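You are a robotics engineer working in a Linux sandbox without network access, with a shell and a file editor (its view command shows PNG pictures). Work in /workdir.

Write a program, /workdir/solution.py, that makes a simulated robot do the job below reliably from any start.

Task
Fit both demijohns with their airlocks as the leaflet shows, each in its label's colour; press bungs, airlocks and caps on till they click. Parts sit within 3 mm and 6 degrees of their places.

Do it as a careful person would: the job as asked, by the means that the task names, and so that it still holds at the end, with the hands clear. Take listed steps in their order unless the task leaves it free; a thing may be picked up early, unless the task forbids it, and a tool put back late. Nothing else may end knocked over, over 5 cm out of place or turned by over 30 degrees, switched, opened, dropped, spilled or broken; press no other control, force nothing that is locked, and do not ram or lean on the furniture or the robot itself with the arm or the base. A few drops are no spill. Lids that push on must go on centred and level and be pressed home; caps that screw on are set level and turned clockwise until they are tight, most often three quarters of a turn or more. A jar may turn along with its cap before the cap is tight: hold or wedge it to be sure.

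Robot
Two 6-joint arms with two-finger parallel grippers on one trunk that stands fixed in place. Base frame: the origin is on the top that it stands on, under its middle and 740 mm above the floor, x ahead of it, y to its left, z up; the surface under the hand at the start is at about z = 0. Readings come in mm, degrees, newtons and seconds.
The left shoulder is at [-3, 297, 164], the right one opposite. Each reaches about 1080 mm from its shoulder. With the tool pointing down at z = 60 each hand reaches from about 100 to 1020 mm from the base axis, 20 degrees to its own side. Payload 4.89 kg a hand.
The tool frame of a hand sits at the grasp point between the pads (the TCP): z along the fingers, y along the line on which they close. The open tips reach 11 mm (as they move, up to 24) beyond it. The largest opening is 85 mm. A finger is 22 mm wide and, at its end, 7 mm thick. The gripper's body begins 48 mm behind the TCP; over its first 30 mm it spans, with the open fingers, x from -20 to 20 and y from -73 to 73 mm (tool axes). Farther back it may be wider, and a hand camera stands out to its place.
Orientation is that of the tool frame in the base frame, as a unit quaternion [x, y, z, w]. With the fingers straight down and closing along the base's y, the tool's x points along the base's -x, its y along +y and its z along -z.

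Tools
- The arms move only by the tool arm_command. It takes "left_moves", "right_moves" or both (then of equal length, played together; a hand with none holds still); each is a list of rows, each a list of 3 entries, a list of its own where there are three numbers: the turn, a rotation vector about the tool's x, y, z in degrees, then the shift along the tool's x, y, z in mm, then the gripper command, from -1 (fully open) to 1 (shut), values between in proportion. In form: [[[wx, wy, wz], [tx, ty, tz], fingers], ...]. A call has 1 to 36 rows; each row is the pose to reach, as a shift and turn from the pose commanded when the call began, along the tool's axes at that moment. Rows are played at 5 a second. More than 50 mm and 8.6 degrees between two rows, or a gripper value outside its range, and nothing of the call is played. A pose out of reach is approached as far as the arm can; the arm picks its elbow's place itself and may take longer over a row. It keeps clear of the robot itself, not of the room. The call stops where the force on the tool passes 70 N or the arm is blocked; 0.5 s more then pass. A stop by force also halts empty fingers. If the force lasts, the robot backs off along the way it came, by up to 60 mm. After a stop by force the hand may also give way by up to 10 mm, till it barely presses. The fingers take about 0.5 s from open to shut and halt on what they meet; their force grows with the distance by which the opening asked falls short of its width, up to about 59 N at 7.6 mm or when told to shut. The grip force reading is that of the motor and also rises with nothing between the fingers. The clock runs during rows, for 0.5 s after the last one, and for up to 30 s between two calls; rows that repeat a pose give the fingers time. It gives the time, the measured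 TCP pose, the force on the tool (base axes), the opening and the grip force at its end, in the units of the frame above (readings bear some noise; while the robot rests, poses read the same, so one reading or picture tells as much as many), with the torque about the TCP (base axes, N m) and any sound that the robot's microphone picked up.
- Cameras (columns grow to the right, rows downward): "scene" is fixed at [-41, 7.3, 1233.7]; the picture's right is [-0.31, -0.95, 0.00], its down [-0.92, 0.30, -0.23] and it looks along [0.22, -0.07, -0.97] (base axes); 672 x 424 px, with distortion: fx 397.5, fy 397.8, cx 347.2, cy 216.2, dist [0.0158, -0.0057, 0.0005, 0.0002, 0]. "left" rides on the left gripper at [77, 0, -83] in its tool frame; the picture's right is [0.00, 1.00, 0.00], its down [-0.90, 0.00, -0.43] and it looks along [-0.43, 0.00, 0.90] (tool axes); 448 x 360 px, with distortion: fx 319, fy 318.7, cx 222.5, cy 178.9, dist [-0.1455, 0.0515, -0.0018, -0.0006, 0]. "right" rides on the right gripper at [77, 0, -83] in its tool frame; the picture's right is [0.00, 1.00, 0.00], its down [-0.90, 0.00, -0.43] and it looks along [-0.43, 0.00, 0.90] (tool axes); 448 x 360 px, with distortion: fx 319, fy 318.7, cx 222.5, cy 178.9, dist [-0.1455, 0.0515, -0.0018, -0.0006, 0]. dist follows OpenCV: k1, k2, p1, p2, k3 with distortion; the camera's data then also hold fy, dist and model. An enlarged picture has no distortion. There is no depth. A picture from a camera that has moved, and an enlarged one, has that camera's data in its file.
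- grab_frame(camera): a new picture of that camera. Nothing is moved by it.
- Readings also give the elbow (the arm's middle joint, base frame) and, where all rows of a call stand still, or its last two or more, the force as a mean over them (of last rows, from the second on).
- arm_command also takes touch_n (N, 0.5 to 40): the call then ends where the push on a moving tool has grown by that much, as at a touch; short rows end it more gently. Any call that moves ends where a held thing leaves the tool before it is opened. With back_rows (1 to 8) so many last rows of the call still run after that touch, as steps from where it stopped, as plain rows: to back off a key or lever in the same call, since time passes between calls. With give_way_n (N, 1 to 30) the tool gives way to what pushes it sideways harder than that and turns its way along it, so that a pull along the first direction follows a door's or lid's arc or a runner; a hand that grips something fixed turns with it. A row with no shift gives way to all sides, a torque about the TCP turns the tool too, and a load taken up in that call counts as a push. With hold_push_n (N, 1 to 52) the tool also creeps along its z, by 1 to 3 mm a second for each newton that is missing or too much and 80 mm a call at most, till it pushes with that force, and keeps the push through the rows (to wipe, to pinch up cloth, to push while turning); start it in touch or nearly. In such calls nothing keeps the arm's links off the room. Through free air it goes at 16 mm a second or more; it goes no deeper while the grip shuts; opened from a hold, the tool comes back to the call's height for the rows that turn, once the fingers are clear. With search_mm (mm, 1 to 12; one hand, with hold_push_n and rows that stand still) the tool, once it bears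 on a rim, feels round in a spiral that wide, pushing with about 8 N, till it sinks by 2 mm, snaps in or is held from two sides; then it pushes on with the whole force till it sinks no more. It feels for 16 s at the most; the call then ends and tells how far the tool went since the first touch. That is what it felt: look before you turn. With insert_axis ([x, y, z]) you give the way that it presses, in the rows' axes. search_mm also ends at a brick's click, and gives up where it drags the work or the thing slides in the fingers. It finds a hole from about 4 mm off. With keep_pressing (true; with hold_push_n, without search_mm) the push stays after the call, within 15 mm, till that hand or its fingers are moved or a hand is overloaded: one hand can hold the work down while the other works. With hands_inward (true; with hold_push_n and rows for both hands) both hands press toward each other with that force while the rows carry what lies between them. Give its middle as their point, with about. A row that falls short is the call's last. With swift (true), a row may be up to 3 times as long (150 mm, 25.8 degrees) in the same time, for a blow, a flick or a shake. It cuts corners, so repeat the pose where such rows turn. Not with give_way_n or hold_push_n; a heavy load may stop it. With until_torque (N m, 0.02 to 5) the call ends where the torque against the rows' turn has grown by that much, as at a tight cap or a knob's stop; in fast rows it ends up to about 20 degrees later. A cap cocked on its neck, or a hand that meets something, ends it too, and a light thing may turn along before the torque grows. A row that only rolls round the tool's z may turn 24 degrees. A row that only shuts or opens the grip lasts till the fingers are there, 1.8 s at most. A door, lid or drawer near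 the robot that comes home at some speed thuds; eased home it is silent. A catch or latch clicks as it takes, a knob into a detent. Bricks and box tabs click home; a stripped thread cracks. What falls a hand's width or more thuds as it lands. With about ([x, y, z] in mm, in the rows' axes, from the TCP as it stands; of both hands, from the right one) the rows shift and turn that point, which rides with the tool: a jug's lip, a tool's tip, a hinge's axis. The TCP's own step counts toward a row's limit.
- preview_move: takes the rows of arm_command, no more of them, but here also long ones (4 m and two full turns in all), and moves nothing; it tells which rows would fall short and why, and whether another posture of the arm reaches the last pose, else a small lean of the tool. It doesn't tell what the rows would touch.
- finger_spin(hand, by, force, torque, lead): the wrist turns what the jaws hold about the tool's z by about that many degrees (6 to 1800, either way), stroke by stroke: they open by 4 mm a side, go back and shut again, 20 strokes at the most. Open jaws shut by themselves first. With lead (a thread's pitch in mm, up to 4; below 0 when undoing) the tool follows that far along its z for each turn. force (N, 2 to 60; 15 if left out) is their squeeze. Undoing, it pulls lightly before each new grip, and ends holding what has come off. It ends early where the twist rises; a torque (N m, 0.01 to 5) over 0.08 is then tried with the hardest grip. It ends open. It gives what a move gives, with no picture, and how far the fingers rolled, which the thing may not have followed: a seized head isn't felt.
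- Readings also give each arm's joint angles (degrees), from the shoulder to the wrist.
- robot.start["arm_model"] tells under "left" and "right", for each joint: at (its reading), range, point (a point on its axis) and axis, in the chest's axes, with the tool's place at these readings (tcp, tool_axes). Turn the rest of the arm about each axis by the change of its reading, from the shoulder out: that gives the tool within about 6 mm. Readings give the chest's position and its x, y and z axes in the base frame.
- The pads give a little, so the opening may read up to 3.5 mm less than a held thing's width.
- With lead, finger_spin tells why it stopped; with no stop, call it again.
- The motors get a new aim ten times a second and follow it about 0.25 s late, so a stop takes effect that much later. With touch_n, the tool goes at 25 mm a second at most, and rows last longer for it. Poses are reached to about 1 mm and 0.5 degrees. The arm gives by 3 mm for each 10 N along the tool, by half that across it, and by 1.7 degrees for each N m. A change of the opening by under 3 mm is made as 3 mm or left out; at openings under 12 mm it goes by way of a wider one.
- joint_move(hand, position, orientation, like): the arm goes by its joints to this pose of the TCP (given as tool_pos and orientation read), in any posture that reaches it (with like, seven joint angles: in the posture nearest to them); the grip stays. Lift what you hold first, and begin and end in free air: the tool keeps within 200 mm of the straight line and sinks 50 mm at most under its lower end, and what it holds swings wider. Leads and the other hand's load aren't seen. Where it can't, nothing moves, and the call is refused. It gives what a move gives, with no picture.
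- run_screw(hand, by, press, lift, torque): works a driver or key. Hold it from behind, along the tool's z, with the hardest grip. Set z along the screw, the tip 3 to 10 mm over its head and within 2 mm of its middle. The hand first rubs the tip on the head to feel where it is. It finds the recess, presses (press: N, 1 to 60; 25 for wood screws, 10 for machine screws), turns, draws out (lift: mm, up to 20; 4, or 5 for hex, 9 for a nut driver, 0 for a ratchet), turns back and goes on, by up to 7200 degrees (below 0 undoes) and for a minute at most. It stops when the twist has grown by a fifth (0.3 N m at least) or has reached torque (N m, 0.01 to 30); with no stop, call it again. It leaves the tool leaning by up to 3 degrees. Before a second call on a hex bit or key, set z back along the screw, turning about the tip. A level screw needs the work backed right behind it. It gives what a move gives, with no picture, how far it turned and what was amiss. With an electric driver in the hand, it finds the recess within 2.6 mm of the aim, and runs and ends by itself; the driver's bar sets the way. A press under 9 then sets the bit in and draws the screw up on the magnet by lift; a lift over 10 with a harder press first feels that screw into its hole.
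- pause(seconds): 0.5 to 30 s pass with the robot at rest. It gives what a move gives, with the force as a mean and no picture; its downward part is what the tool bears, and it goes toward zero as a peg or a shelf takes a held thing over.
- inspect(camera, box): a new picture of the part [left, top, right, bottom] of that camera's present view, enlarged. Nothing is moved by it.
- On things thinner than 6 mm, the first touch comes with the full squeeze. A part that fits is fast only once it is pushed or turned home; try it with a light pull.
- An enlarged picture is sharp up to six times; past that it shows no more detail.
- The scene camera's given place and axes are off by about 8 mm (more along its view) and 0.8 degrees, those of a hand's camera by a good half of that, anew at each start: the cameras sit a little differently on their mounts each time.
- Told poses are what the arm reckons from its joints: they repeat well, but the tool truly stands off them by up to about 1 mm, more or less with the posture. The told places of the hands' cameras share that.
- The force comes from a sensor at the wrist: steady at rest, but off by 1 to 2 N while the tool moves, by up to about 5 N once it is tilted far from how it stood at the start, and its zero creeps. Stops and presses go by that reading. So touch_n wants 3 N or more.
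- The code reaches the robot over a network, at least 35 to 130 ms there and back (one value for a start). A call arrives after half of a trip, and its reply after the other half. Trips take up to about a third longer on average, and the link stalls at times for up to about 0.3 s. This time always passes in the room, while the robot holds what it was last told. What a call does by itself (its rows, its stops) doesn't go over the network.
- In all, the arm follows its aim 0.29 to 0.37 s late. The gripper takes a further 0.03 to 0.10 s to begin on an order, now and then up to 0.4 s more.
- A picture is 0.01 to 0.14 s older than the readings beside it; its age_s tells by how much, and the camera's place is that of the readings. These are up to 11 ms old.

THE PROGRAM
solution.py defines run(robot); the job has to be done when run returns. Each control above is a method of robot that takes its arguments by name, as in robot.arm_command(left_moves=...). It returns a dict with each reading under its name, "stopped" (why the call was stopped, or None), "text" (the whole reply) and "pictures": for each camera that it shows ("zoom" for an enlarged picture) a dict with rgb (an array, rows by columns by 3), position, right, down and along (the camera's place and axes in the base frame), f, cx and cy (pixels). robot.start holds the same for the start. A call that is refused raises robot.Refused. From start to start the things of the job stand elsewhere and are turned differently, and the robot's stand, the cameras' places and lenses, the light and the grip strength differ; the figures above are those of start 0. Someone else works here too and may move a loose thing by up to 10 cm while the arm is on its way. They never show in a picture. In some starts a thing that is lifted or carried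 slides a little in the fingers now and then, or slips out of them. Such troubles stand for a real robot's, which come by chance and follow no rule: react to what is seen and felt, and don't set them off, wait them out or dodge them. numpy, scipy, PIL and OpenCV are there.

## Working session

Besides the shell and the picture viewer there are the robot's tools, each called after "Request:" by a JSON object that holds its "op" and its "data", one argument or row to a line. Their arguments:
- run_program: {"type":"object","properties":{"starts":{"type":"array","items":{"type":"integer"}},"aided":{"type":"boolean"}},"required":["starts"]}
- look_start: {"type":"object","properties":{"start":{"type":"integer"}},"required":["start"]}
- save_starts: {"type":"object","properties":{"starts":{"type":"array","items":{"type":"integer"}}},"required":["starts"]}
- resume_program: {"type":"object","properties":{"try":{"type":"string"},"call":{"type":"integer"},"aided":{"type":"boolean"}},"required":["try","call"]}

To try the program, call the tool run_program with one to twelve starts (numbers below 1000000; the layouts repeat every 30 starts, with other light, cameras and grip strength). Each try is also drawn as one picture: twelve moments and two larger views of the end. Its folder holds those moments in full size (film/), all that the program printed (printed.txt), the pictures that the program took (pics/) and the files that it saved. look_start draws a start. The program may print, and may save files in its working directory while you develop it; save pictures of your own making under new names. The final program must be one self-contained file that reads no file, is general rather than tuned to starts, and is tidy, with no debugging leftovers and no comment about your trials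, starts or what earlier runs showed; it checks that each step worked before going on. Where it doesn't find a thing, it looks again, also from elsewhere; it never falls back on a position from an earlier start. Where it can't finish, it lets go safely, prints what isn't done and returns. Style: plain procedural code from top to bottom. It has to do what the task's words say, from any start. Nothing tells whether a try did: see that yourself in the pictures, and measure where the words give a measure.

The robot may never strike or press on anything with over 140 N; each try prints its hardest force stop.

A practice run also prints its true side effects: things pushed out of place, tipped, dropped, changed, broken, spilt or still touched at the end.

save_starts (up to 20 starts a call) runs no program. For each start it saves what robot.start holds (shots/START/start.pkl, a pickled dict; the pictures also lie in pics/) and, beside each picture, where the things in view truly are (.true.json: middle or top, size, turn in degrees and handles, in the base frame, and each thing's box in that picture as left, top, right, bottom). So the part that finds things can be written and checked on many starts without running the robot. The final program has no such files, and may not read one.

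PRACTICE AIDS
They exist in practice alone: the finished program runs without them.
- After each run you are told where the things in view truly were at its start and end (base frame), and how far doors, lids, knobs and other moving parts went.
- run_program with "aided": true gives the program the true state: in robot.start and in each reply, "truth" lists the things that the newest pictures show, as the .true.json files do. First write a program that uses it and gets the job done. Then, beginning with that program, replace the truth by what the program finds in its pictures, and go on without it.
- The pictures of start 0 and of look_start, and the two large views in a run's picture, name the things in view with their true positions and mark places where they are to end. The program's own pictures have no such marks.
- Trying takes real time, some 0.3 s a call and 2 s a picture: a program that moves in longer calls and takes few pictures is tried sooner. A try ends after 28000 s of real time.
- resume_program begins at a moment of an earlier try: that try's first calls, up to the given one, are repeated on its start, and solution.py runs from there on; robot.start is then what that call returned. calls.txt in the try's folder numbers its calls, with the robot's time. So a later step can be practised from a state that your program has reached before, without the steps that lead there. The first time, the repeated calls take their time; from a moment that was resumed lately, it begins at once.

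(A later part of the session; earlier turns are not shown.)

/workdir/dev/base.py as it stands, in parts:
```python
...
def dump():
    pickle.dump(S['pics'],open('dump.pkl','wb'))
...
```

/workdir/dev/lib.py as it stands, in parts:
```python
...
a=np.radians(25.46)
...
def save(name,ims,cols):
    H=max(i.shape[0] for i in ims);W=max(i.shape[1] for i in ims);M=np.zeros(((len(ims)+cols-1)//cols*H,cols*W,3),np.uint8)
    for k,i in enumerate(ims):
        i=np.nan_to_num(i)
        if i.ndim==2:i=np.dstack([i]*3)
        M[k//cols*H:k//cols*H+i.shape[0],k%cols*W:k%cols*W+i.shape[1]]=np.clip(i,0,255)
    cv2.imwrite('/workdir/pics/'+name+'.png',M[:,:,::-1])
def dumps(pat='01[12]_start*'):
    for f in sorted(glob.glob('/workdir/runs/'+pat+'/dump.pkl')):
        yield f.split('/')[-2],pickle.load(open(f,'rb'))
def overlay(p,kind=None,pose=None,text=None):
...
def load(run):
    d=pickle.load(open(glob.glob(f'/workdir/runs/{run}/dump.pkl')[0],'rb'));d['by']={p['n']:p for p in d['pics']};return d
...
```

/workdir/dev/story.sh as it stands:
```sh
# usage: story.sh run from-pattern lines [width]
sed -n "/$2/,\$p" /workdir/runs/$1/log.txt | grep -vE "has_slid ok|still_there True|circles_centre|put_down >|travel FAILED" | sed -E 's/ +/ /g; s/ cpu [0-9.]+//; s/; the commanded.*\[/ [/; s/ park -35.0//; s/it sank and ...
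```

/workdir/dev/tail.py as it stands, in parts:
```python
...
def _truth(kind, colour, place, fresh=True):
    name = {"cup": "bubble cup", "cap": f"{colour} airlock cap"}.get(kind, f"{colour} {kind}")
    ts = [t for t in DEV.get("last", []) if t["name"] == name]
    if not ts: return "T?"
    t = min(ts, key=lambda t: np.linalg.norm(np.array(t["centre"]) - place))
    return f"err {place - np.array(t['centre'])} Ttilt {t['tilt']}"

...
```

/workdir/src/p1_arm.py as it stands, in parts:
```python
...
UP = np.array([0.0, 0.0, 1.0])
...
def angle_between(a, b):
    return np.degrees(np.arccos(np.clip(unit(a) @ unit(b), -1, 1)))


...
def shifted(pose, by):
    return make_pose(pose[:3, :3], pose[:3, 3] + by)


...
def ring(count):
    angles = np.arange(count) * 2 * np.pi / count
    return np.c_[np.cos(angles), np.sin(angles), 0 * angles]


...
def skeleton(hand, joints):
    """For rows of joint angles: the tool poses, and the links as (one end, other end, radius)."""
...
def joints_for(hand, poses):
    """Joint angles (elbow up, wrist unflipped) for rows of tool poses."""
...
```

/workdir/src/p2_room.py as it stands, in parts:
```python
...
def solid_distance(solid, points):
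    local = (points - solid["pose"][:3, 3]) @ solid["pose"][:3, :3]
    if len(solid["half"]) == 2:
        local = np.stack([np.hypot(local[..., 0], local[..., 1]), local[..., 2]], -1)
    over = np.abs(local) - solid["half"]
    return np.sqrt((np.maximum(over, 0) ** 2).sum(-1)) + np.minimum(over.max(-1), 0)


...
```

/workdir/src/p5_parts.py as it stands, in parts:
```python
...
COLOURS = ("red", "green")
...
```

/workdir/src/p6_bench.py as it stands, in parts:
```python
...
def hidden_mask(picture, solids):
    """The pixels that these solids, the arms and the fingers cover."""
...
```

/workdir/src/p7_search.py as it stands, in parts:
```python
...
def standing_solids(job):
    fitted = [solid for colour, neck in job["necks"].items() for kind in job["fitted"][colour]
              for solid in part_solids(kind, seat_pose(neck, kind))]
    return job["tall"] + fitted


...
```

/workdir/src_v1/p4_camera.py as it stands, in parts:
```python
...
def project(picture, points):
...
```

```bash
cd /workdir && sh dev/story.sh 027_start24 "fit > green bung" 32; echo; sh dev/story.sh 027_start21 "fit > green cup" 22
```

```text
[ 216.1] fit > green bung
[ 216.1] choose_plan left w42 cost 11.2 direct True grip [ 7.5 0. 26. ] pitch -15.0 open 62 lean 15 #101
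[ 249.1] !! call 113 ['heard: thud']
[ 249.1] FORCED DROP bung travel 26 34 [358.4 27.2 287.4] w 36.8
[ 306.2] note_loose_things spots 92 #138
[ 317.0] recognise green bung [ 747.6 -423.7 15.1] tilt 0 hd 0 m [95. 93.] err [ 0.6 -0.7 0.1] Ttilt 0 #142
[ 317.0] choose_plan right w42 cost 19.9 direct True grip [ 7.5 0. 27.5] pitch -30.0 open 62 lean 30 #142
[ 337.5] set_on_seat STILL HELD #152
[ 371.6] lower above 15.0 w 38.8 F [-0.3, -0.8, 0.3] #160
[ 375.8] put_down done #162
[ 391.6] recognise green bung [ 725.4 -423.2 15.1] tilt 0 hd 0 m [95. 95.] err [0.4 0.8 0.1] Ttilt 0 #170
[ 391.6] choose_plan right w42 cost 11.2 direct True grip [10.5 0. 26. ] pitch -30.0 open 62 lean 30 #170
[ 402.2] still_there False [ 725.4 -423.1 15.1] tilt 0 hd 0 m -1.00/1361 err [-18.6 -95.1 0.1] Ttilt 0 #174
[ 405.0] pick_up NONE #175
[ 419.0] recognise green bung [ 744.7 -328.7 15.1] tilt 0 hd 0 m [96. 97.] err [ 0.7 -0.7 0.1] Ttilt 0 #183
[ 419.0] choose_plan right w42 cost 17.7 direct True grip [ 7.5 0. 27.5] pitch -30.0 open 62 lean 30 #183
[ 434.1] set_on_seat STILL HELD #191
[ 467.2] lower above 14.9 w 39.6 F [-0.9, -0.1, -0.5] #199
[ 471.3] put_down done #201
[ 484.7] recognise green bung [ 722.5 -324.5 15.1] tilt 0 hd 0 m [95. 95.] err [0.5 0.5 0.1] Ttilt 0 #209
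[ 484.7] choose_plan right w42 cost 11.3 direct True grip [10.5 0. 26. ] pitch -30.0 open 62 lean 30 #209
[ 499.9] set_on_seat STILL HELD #217
[ 536.6] lower above 14.9 w 38.8 F [-0.2, -0.6, -0.7] #225
[ 540.8] put_down done #227
[ 550.9] !! FAR 232 ["an: row 8 (row 8: the arm would meet the robot's body; short by 9.0 mm and 1.0 degrees)"]
[ 552.0] !! FAR 233 ["an: row 2 (row 2: the arm would meet the robot's body; short by 5.0 mm and 1.0 degrees)"]
[ 553.1] !! FAR 234 ["an: row 2 (row 2: the arm would meet the robot's body; short by 5.0 mm and 1.0 degrees)"]
[ 562.3] recognise green bung [ 699.1 -324. 15.1] tilt 0 hd 0 m [95. 94.] err [-0.9 -0. 0.1] Ttilt 0 #238
[ 562.3] choose_plan right w42 cost 4.0 direct True grip [-4.5 0. 26. ] pitch 0.0 open 62 lean 0 #238
[ 577.9] set_on_seat STILL HELD #246
[ 617.8] lower above 14.7 w 39.6 F [0.4, -0.3, -0.1] #254
[ 621.9] put_down done #256

[ 555.1] fit > green cup
[ 602.8] note_loose_things spots 73 #263
[ 619.8] recognise None cup [121.6 270.5 10.5] tilt 90 hd -117 m [ 65. 106.] err [-0.4 -0.5 -0.5] Ttilt 90 #268
[ 619.8] choose_plan left w21 cost 21.3 direct True grip [-15. 0. 29.] pitch 60.0 open 41 lean 30 #268
[ 640.0] FORCED DROP cup travel 19 20 [264.1 11.3 364.7] w 14.7
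[ 642.7] cup_offset [ 4. -1.2 -0. ] err [ 5.8 2.7 -31. ] Ttilt 161 #277
[ 650.0] lower above 33.3 w 0.0 F [0.1, -0.5, 1.8] #279
[ 651.8] centre_cup 33.26364791498327 #280
[ 651.8] choose_plan left w21 cost 4.5 direct True grip [ 0. 0. 35.] pitch 0.0 open 41 lean 0 #280
[ 661.6] !! call 285 stopped in row 2 (left hand): the held thing left the tool []
[ 666.0] pick_up NONE #287
[ 668.3] cup_offset [ 2.2 -3.8 -0. ] err [ 6. -2.9 -31. ] Ttilt 164 #289
[ 673.6] lower above 32.8 w 0.0 F [-0.6, 0.3, 1.9] #291
[ 675.4] centre_cup 32.76364791498327 #292
[ 675.4] choose_plan left w21 cost 4.5 direct True grip [ 0. 0. 35.] pitch 0.0 open 41 lean 0 #292
[ 696.2] lower above 16.4 w 20.6 F [0.1, 0.1, 1.4] #302
[ 698.1] set_on_seat STILL HELD #303
[ 709.7] lower above 3.7 w 20.3 F [-0.4, -0.3, 1.1] #307
[ 714.2] put_down done #309
[ 728.0] recognise None cup [419.3 299.4 18. ] tilt 0 hd 0 m [77. 43.] err [ 0.3 -0.6 0. ] Ttilt 180 #317
[ 728.0] choose_plan left w21 cost 5.1 direct True grip [ 0. 0. 35.] pitch 0.0 open 41 lean 0 #317
[ 752.8] lower above 15.4 w 20.3 F [0.0, -0.1, 2.1] #327
```

```bash
cd /workdir && sed -n '/#142/,/#162/p' runs/027_start24/log.txt | sed -E 's/ +/ /g; s/ cpu [0-9.]+//' | cut -c1-150 | head -24; echo; sed -n '372,392p' runs/027_start24/log.txt | sed -E 's/ +/ /g; s/ cpu [0-9.]+//' | cut -c1-170; echo; sh dev/story.sh 027_start26 "fit > red airlock" 60 | grep -v "cup_offset\|centre_cup\|=== .*True\|lower above -\?[0-2]\.\|press_home" | head -42
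```

```text
[ 317.0] recognise green bung [ 747.6 -423.7 15.1] tilt 0 hd 0 m [95. 93.] err [ 0.6 -0.7 0.1] Ttilt 0 #142
[ 317.0] choose_plan right w42 cost 19.9 direct True grip [ 7.5 0. 27.5] pitch -30.0 open 62 lean 30 park -35.0 #142
[ 323.5] circles_centre [320.8 -55.2 198. ] d [ 1.1 -1.2 0. ] plain 0.36 r15 #144
[ 327.8] still_there True [ 747.3 -422.8 15.1] tilt 0 hd 0 m 0.97/1592 err [0.3 0.2 0.1] Ttilt 0 #146
[ 333.2] still_there True [ 747.4 -422.5 15.1] tilt 0 hd 0 m 0.92/1366 err [0.4 0.5 0.1] Ttilt 0 #148
[ 334.7] has_slid ok gain 0.01 [ 7.2 0. 27.8] pitch -30.0 w 38.8 tilt 0 err [ 0.5 -0.5 0.1] Ttilt 0 #150
[ 337.5] has_slid ok gain 0.01 [ 7.2 0. 27.8] pitch -30.0 w 38.8 tilt 0 err [-0.2 -0.7 0. ] Ttilt 0 #152
[ 337.5] travel FAILED right [ 33.6 -24.4 127.8 133. 84.3 -9.9] from [-15.8 18.4 112. 158.9 80.2 -17.4] #152
[ 337.5] travel FAILED right [ 27.5 -25.4 127.5 128.2 74.4 -28.9] from [-15.8 18.4 112. 158.9 80.2 -17.4] #152
[ 337.5] travel FAILED right [ 40. -22. 126.5 134.2 95. 8.7] from [-15.8 18.4 112. 158.9 80.2 -17.4] #152
[ 337.5] travel FAILED right [ 22.7 -24.5 125.5 120.5 66.7 -48.3] from [-15.8 18.4 112. 158.9 80.2 -17.4] #152
[ 337.5] set_on_seat STILL HELD #152
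[ 337.5] put_down > 
[ 337.5] has_slid ok gain 0.00 [ 7.2 0. 27.8] pitch -30.0 w 38.8 tilt 0 err [-0.2 -0.7 0. ] Ttilt 0 #153
[ 337.5] travel FAILED right [ -7.5 -17.7 148.7 160.9 86.3 -6.5] from [-15.8 18.4 112. 158.9 80.2 -17.4] #153
[ 337.5] travel FAILED right [ 1.1 -13.7 146.1 161.5 98. 14. ] from [-15.8 18.4 112. 158.9 80.2 -17.4] #153
[ 337.5] travel FAILED right [ 8. -9.6 141.8 156.7 107.9 34. ] from [-15.8 18.4 112. 158.9 80.2 -17.4] #153
[ 337.5] travel FAILED right [-16. -20.5 149.3 155.1 75. -27.5] from [-15.8 18.4 112. 158.9 80.2 -17.4] #153
[ 348.1] has_slid ok gain 0.01 [ 7.2 0. 27.8] pitch -30.0 w 38.8 tilt 0 err [ 0.3 0. -0.5] Ttilt 0 #155
[ 348.1] travel FAILED right [ -7.5 -17.7 148.7 160.9 86.3 -6.5] from [-15.8 14.9 109.6 152.9 80.2 -17.5] #155
[ 348.1] travel FAILED right [ 1.1 -13.7 146.1 161.5 98. 14. ] from [-15.8 14.9 109.6 152.9 80.2 -17.5] #155
[ 348.1] travel FAILED right [ 8. -9.6 141.8 156.7 107.9 34. ] from [-15.8 14.9 109.6 152.9 80.2 -17.5] #155
[ 348.1] travel FAILED right [-16. -20.5 149.3 155.1 75. -27.5] from [-15.8 14.9 109.6 152.9 80.2 -17.5] #155
[ 354.4] has_slid ok gain 0.00 [ 7.2 0. 27.8] pitch -30.0 w 38.8 tilt 0 err [0.7 0.1 0.5] Ttilt 0 #157

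[1178.8] press_home -0.5682688324517358 #472
[1178.8] fit === red airlock True #472
[1178.8] fit > red cup
[1178.8] choose_plan left w21 cost 8.8 direct True grip [-9. 0. 33.5] pitch 0.0 open 41 lean 0 park -35.0 #472
[1188.2] circles_centre [319.6 115.6 268. ] d [-0.3 -0.2 0. ] plain 0.42 r15 #475
[1194.0] still_there True [215.2 160.3 18. ] tilt 0 hd 0 m 1.08/419 err [0.2 0.3 0. ] Ttilt 0 #477
[1199.6] still_there True [215.2 160.6 18. ] tilt 0 hd 0 m 0.94/447 err [0.2 0.6 0. ] Ttilt 0 #479
[1214.0] lower above -0.5 w 20.8 F [0.2, 0.6, 1.7] #485
[1220.7] circles_centre [320. 114.8 268. ] d [ 0.4 -0.8 0. ] plain 0.53 r15 #489
[1220.7] circles_centre [319.4 114.4 259. ] d [-0.6 -0.4 0. ] plain 0.41 r9.3 #489
[1220.7] cup_offset [-0.6 -0.4 -0. ] err [-1. 1.2 0. ] Ttilt 0 #489
[1227.8] !! call 492 stopped in row 7 (left hand): the force on the tool passed its limit at 70 N (the readings are from after the []
[1227.8] lower above -0.6 w 0.0 F [0.1, 0.8, 1.3] #492
[1231.8] circles_centre [320.2 114.6 268. ] d [ 0.6 -1. 0. ] plain 0.43 r15 #495
[1231.8] circles_centre [319.8 111.5 259. ] d [-0.4 -3.1 0. ] plain 0.57 r9.3 #495
[1231.8] cup_offset [-0.4 -3.1 -0. ] err [-0.8 0.5 0. ] Ttilt 0 #495
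[1239.1] lower above -0.7 w 0.0 F [0.0, 0.4, 1.5] #498
[1245.3] circles_centre [320. 114.5 268. ] d [ 0.4 -1.1 0. ] plain 0.52 r15 #502
[1245.3] circles_centre [319.9 114.1 259. ] d [-0.1 -0.4 0. ] plain 0.43 r9.3 #502
[1245.3] cup_offset [-0.1 -0.4 -0. ] err [-0.5 0.2 0. ] Ttilt 0 #502
[1245.3] centre_cup 0.0 #502

[ 280.6] fit > red airlock
[ 280.6] choose_plan right w36 cost 8.6 direct True grip [27. 0. 15.5] pitch -90.0 open 56 lean 0 #127
[ 321.8] lower above 19.3 w 35.6 F [2.4, -1.6, -1.1] #143
[ 328.5] SEARCH [-5.5 -4.7 -3.1] the arm was blocked (forearm on somethi
[ 337.4] lower above 21.4 w 35.6 F [1.8, -1.8, -1.4] #151
[ 342.3] SEARCH [ -1.4 -1.3 -19.2] 
[ 360.9] !! call 160 ['heard: snap']
[ 362.0] !! call 161 stopped in row 4 (right hand): the held thing left the tool []
[ 363.2] fit > green airlock
[ 363.2] choose_plan right w10 cost 0.9 direct False grip [31.5 0. 24.5] pitch 105.0 open 30 lean 15 #162
[ 381.9] FORCED DROP airlock lift 4 10 [130.1 50.2 105. ] w 2.4
[ 381.9] follow SHORT [ -3.2 -5.8 -41.8] [0.1, 0.1, -2.0] #171
[ 383.4] pick_up NONE #172
[ 399.0] recognise green airlock [118.9 9.6 18.2] tilt 90 hd -109 m [76. 95.] err [-0.1 0.6 0.2] Ttilt 90 #180
[ 399.0] choose_plan right w36 cost 37.7 direct True grip [12. 0. 21.5] pitch -90.0 open 56 lean 30 #180
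[ 429.9] lower above 16.3 w 35.6 F [3.7, -0.9, -1.0] #193
[ 449.4] SEARCH [ -3.8 -2. -16.4] 
[ 470.6] !! call 203 ['heard: snap']
[ 472.2] fit > red cup
[ 472.2] choose_plan left w21 cost 7.1 direct True grip [-6. 0. 35.] pitch 0.0 open 41 lean 0 #204
[ 493.9] FORCED DROP cup lift 6 10 [423.5 169.6 153.7] w 14.8
[ 493.9] follow SHORT [ -0.9 0.4 -14.4] [0.4, 0.9, -0.8] #211
[ 495.0] pick_up NONE #212
[ 495.0] choose_plan right w21 cost 6.3 direct True grip [ 0. 0. 35.] pitch 0.0 open 41 lean 0 #212
[ 546.4] fit > green cup
[ 597.7] note_loose_things spots 71 #255
[ 608.5] recognise None cup [449.3 174.2 10.5] tilt 90 hd 15 m [99. 70.] err [ 1.3 2.2 -0.5] Ttilt 90 #259
[ 608.5] choose_plan right w21 cost 29.5 direct True grip [-21. 0. 20.] pitch 90.0 open 41 lean 15 #259
[ 631.5] !! call 266 ['heard: thud']
[ 631.5] FORCED DROP cup travel 13 34 [434.9 41.2 192.5] w 14.8
[ 645.9] recognise None cup [613.5 214. 10.5] tilt 90 hd -21 m [132. 46.] err [ 292.5 99. -230.5] Ttilt 0 #274
[ 645.9] choose_plan NONE #274
[ 660.9] recognise None cup [594.3 218. 10.5] tilt 90 hd -20 m [130. 51.] err [ 273.3 103. -230.5] Ttilt 0 #282
[ 660.9] choose_plan NONE #282
[ 682.0] recognise None cup [570.9 223.3 10.5] tilt 90 hd -11 m [113. 120.] err [ 249.9 108.3 -230.5] Ttilt 0 #291
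[ 682.0] choose_plan NONE #291
[ 696.5] recognise None cup [615. 213.2 10.5] tilt 90 hd 170 m [132. 136.] err [ 294. 98.2 -230.5] Ttilt 0 #299
[ 696.5] choose_plan NONE #299
[ 711.2] recognise None cup [616.4 212.1 10.5] tilt 90 hd -11 m [137. 129.] err [ 295.4 97.1 -230.5] Ttilt 0 #307
[ 711.2] choose_plan NONE #307
[ 715.7] look_at NONE [616.4 212.1 20. ] #309
[ 726.8] recognise NONE at [423.2 459.5 28. ] white (2 pics) #313
```

```bash
cd /workdir && sed -n '/#127/,/#152/p' runs/027_start26/log.txt | sed -E 's/ +/ /g; s/ cpu [0-9.]+//' | cut -c1-170 | head -16; cat > dev/c1.py <<'E'
exec(open('/workdir/dev/lib.py').read())
d=load('027_start26');job=d['job'];job['parts']=[];job['fitted']={c:['bung'] for c in COLOURS}
print(job['necks'])
for n in sorted(d['by']):
    p=d['by'][n]
    if 135<n<152:
        for dz in (0,-55,-75):
            q=joints_for(p['hand'],shifted(p['tool'],dz*UP))[0];T,L=skeleton(p['hand'],q)
            out={k:round(min(solid_distance(s,np.linspace(a[0],b[0],30)).min() for s in standing_solids(job))-r,1) for k,(a,b,r) in L.items()}
            print(n,dz,T[0][:3,3],q,out)
E
python dev/c1.py
```

```text
[ 280.6] press_home -0.18043145279963824 #127
[ 280.6] fit === green bung True #127
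[ 280.6] fit > red airlock
[ 280.6] choose_plan right w36 cost 8.6 direct True grip [27. 0. 15.5] pitch -90.0 open 56 lean 0 park -35.0 #127
[ 292.9] circles_centre [320.5 115.9 212. ] d [1.3 0.2 0. ] plain 0.57 r19 #130
[ 299.4] still_there True [491.9 -73.4 18.2] tilt 90 hd 152 m 0.93/1330 err [-1.1 0.6 0.2] Ttilt 90 #132
[ 304.9] still_there True [492.1 -73.7 18.2] tilt 90 hd 152 m 0.85/1309 err [-0.9 0.3 0.2] Ttilt 90 #134
[ 306.7] has_slid ok gain 0.02 [26. 0. 15.2] pitch -90.2 w 36.0 tilt 90 err [-0.8 0.5 0.2] Ttilt 90 #136
[ 309.5] has_slid ok gain 0.04 [26. 0. 15.2] pitch -90.2 w 36.0 tilt 90 err [-0.4 0.6 0.5] Ttilt 90 #138
[ 315.9] has_slid ok gain 0.03 [26. 0. 15.2] pitch -90.2 w 35.6 tilt 0 err [0.2 1. 0.7] Ttilt 1 #140
[ 321.8] lower above 19.3 w 35.6 F [2.4, -1.6, -1.1] #143
[ 328.5] SEARCH [-5.5 -4.7 -3.1] the arm was blocked (forearm on somethi
[ 330.1] has_slid ok gain 0.12 [26. 0. 15.2] pitch -90.2 w 35.6 tilt 3 err [-0.3 -0.2 0.2] Ttilt 6 #146
[ 331.7] has_slid ok gain 0.11 [26. 0. 15.2] pitch -90.2 w 35.6 tilt 0 err [-0.8 -0.6 1.3] Ttilt 3 #148
[ 337.4] lower above 21.4 w 35.6 F [1.8, -1.8, -1.4] #151
[ 342.3] SEARCH [ -1.4 -1.3 -19.2] it sank and bears again, or is held fro
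{'red': array([320.5, 115.9, 198. ]), 'green': array([319.3, -53.8, 198. ])}
136 0 [469.4 -61.2  33.5] [  26.79   21.56  114.89  136.67   89.58 -124.72] {'foot': np.float64(310.5), 'shoulder': np.float64(276.1), 'upper': np.float64(280.4), 'elbow': np.float64(354.7), 'fore': np.float64(152.7), 'wrist': np.float64(48.2), 'link': np.float64(42.1)}
136 -55 [469.4 -61.2 -21.5] [  26.79   27.92  116.65  144.78   89.58 -124.72] {'foot': np.float64(310.5), 'shoulder': np.float64(276.1), 'upper': np.float64(265.0), 'elbow': np.float64(316.4), 'fore': np.float64(136.1), 'wrist': np.float64(23.7), 'link': np.float64(14.2)}
136 -75 [469.4 -61.2 -41.5] [  26.79   30.43  117.    147.64   89.58 -124.72] {'foot': np.float64(310.5), 'shoulder': np.float64(276.1), 'upper': np.float64(255.4), 'elbow': np.float64(301.0), 'fore': np.float64(125.4), 'wrist': np.float64(23.2), 'link': np.float64(13.7)}
138 0 [467.8 -60.  148.7] [  27.26   11.52  107.39  118.75   90.17 -124.25] {'foot': np.float64(310.5), 'shoulder': np.float64(277.3), 'upper': np.float64(289.8), 'elbow': np.float64(413.5), 'fore': np.float64(212.5), 'wrist': np.float64(146.1), 'link': np.float64(144.5)}
138 -55 [467.8 -60.   93.7] [  27.26   15.81  111.39  127.04   90.17 -124.25] {'foot': np.float64(310.5), 'shoulder': np.float64(277.3), 'upper': np.float64(287.4), 'elbow': np.float64(389.0), 'fore': np.float64(177.4), 'wrist': np.float64(95.6), 'link': np.float64(92.7)}
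138 -75 [467.8 -60.   73.7] [  27.26   17.62  112.59  130.06   90.17 -124.25] {'foot': np.float64(310.5), 'shoulder': np.float64(277.3), 'upper': np.float64(285.9), 'elbow': np.float64(378.4), 'fore': np.float64(166.7), 'wrist': np.float64(78.2), 'link': np.float64(74.5)}
140 0 [308.3 105.2 329.6] [ 55.89  19.02 130.54 239.99 100.74  -0.34] {'foot': np.float64(310.5), 'shoulder': np.float64(327.6), 'upper': np.float64(349.9), 'elbow': np.float64(397.8), 'fore': np.float64(51.1), 'wrist': np.float64(47.9), 'link': np.float64(104.5)}
140 -55 [308.3 105.2 274.6] [ 55.89  27.89 131.45 249.77 100.74  -0.34] {'foot': np.float64(310.5), 'shoulder': np.float64(327.6), 'upper': np.float64(331.2), 'elbow': np.float64(340.6), 'fore': np.float64(29.0), 'wrist': np.float64(26.4), 'link': np.float64(79.0)}
140 -75 [308.3 105.2 254.6] [ 55.89  31.29 131.44 253.16 100.74  -0.34] {'foot': np.float64(310.5), 'shoulder': np.float64(327.6), 'upper': np.float64(317.1), 'elbow': np.float64(318.0), 'fore': np.float64(18.6), 'wrist': np.float64(16.0), 'link': np.float64(74.5)}
146 0 [304.7 101.  329.2] [ 56.01  21.2  130.76 245.62 100.86  -1.13] {'foot': np.float64(310.5), 'shoulder': np.float64(327.6), 'upper': np.float64(347.0), 'elbow': np.float64(384.0), 'fore': np.float64(47.8), 'wrist': np.float64(44.9), 'link': np.float64(96.9)}
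146 -55 [304.7 101.  274.2] [ 56.01  30.25 131.33 255.23 100.86  -1.13] {'foot': np.float64(310.5), 'shoulder': np.float64(327.6), 'upper': np.float64(321.9), 'elbow': np.float64(325.1), 'fore': np.float64(21.5), 'wrist': np.float64(18.7), 'link': np.float64(75.1)}
146 -75 [304.7 101.  254.2] [ 56.01  33.68 131.19 258.53 100.86  -1.13] {'foot': np.float64(310.5), 'shoulder': np.float64(327.6), 'upper': np.float64(307.0), 'elbow': np.float64(302.0), 'fore': np.float64(10.7), 'wrist': np.float64(7.9), 'link': np.float64(72.8)}
148 0 [309.5 104.5 330.2] [ 55.66  18.74 130.62 239.61 100.51   0.12] {'foot': np.float64(310.5), 'shoulder': np.float64(327.4), 'upper': np.float64(349.7), 'elbow': np.float64(399.4), 'fore': np.float64(51.9), 'wrist': np.float64(48.9), 'link': np.float64(104.4)}
148 -55 [309.5 104.5 275.2] [ 55.66  27.62 131.57 249.43 100.51   0.12] {'foot': np.float64(310.5), 'shoulder': np.float64(327.4), 'upper': np.float64(331.6), 'elbow': np.float64(342.3), 'fore': np.float64(30.3), 'wrist': np.float64(27.8), 'link': np.float64(78.6)}
148 -75 [309.5 104.5 255.2] [ 55.66  31.02 131.57 252.84 100.51   0.12] {'foot': np.float64(310.5), 'shoulder': np.float64(327.4), 'upper': np.float64(317.6), 'elbow': np.float64(319.7), 'fore': np.float64(19.9), 'wrist': np.float64(17.4), 'link': np.float64(73.8)}
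```

```bash
cd /workdir && cat > dev/c2.py <<'E'
exec(open('/workdir/dev/lib.py').read())
ims=[]
for run in ('027_start26','026_start15','026_start12'):
    d=load(run);job=d['job'];c=[]
    for p in d['pics']:
        if 'survey' in p['ctx'] or p['focal'][0]<330:
            px=project(p,np.mean(list(job['necks'].values()),0)*[1,1,.6])
            if 90<px[0]<360 and 70<px[1]<230: c.append((p,px))
    for p,px in c[:2]:
        im=p['rgb'].copy();x,y=px.astype(int);S=4
        im=cv2.resize(im,None,fx=S,fy=S,interpolation=cv2.INTER_CUBIC)
        for neck in job['necks'].values():
            for r,z in ((63,116),(53,132),(41,147),(30,162),(22,198)):
                for u in project(p,neck*[1,1,0]+z*UP+r*ring(40)): cv2.circle(im,tuple(((u+.5)*S).astype(int)),1,(0,255,255),-1)
        x0=np.clip(x*S-330,0,448*S-660);y0=np.clip(y*S-270,0,360*S-540)
        ims.append(im[y0:y0+540,x0:x0+660])
save('a',ims,3)
E
python dev/c2.py
```

```text
(no output)
```

View /workdir/pics/a.png

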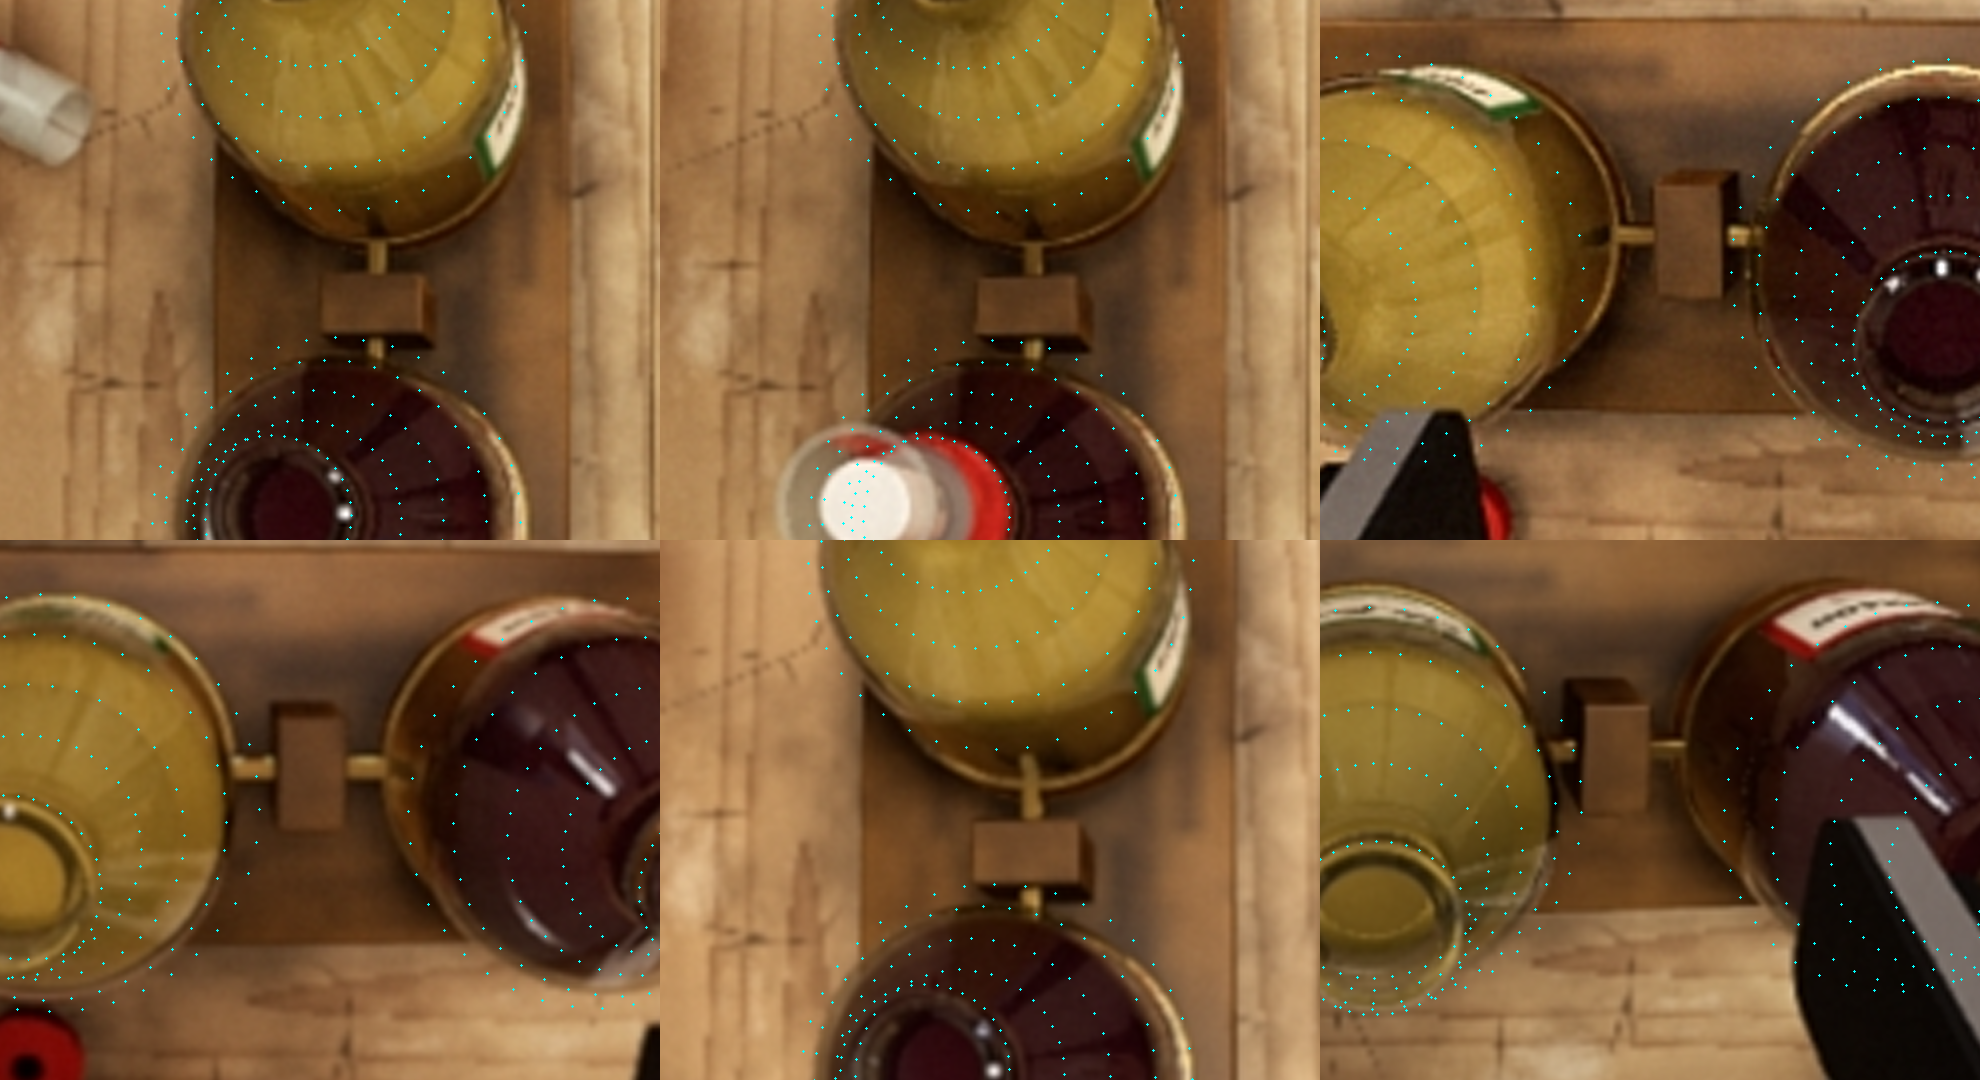

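```bash
cd /workdir && cat > dev/r1.py <<'E'
exec(open('/workdir/dev/lib.py').read())
# collect all recognise events with truth
def true_part(p,place):
    best=None
    for t in p['truth'] or []:
        n=t['name'];kind='cup' if n=='bubble cup' else 'cap' if n.endswith('cap') else 'bung' if n.endswith('bung') else 'airlock' if n.endswith('airlock') else None
        if kind is None: continue
        dist=np.linalg.norm(np.array(t['centre'])[:2]-place[:2])
        if dist<45 and t['centre'][2]<100 and (best is None or dist<best[0]): best=(dist,kind,t)
    return best
E=[]
for name,d in dumps('02[2-9]_start*'):
    by={p['n']:p for p in d['pics']}
    for p in d['pics']:
        if 'rec' in p:
            r=p['rec'];ps=[by[n] for n in r['ns']];place=r['found']['pose'][:3,3] if r['found'] else r['place']
            t=true_part(ps[-1],place)
            E.append(dict(run=name,pics=ps,rec=r,true=t,tall=d['job']['tall'],necks=d['job']['necks']))
pickle.dump(E,open('dev/recs.pkl','wb'))
import collections
c=collections.Counter((e['rec']['found'] and (e['rec']['found']['kind'],int(round(angle_between(e['rec']['found']['pose'][:3,2],UP)/30)*30)), e['true'] and (e['true'][1],int(round(e['true'][2]['tilt']/30)*30))) for e in E)
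for k,v in sorted(c.items(),key=str): print(k,v)
ims=[]
for kind,lo,hi,cnt in (('cap',150,181,4),('cap',0,20,2),('cup',150,181,2),('cup',0,20,2),('cup',80,100,5)):
    seen=collections.Counter();k=0
    for e in E[::-1]:
        if e['true'] and e['true'][1]==kind and lo<=e['true'][2]['tilt']<hi and seen[e['run']]<1+(lo==150 and kind=='cup') and k<cnt and len(e['pics'])==2:
            seen[e['run']]+=1;k+=1
            for p in e['pics']:
                x,y=project(p,e['true'][2]['centre']).astype(int);im=np.pad(p['rgb'],((100,100),(100,100),(0,0)))[y+20:y+180,x+20:x+180]
                im=cv2.resize(im,None,fx=1.5,fy=1.5);cv2.putText(im,f"{kind} {e['true'][2]['tilt']}",(4,16),0,0.55,(255,255,0),1);ims.append(im)
save('a',ims,8)
E
python dev/r1.py
```

```text
(('airlock', 0), ('airlock', 0)) 1
(('airlock', 120), ('cap', 0)) 1
(('airlock', 60), ('airlock', 60)) 1
(('airlock', 90), ('airlock', 90)) 74
(('bung', 0), ('bung', 0)) 57
(('bung', 60), ('bung', 60)) 1
(('cap', 0), ('cap', 0)) 48
(('cap', 0), ('cap', 180)) 43
(('cup', 0), ('cup', 0)) 48
(('cup', 0), ('cup', 180)) 3
(('cup', 90), ('cup', 90)) 7
(('cup', 90), None) 20
(None, ('cap', 0)) 1
(None, None) 32
```

View /workdir/pics/a.png

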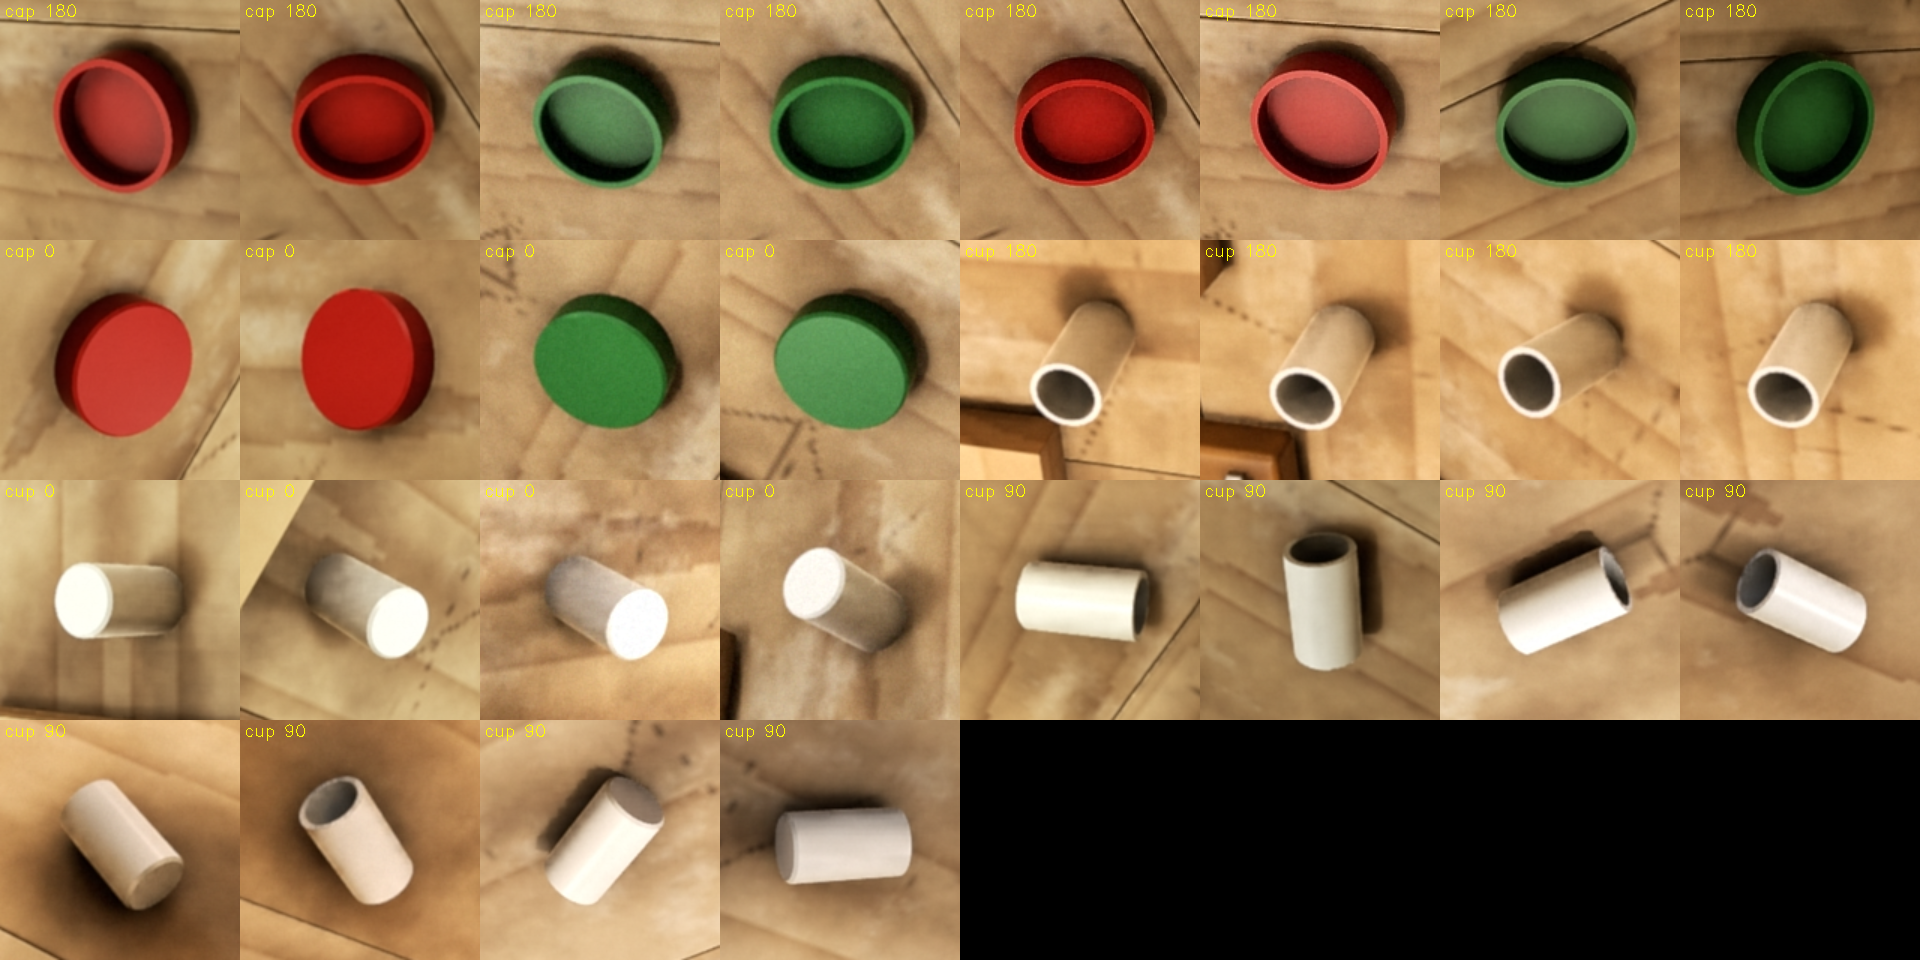

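```bash
cd /workdir && cat > dev/r2.py <<'E'
exec(open('/workdir/dev/lib.py').read())
E=pickle.load(open('dev/recs.pkl','rb'));ims=[];import collections;seen=collections.Counter()
for e in E:
    f=e['rec']['found']
    if f and (not e['true'] or e['true'][1]!=f['kind']) and seen[e['run']]<2:
        seen[e['run']]+=1
        for p in e['pics']:
            im=overlay(p,f['kind'],f['pose'],e['run'][1:]+f" {p['n']}")
            m=hidden_mask(p,e['tall']);im[m]=im[m]*0.75+np.array([0,0,60]);ims.append(cv2.resize(im,None,fx=.7,fy=.7))
save('a',ims[:18],6);print(seen)
E
python dev/r2.py
```

```text
Counter({'025_start4': 2, '026_start4': 2, '027_start21': 2, '027_start26': 2, '025_start8': 1, '026_start13': 1})
```

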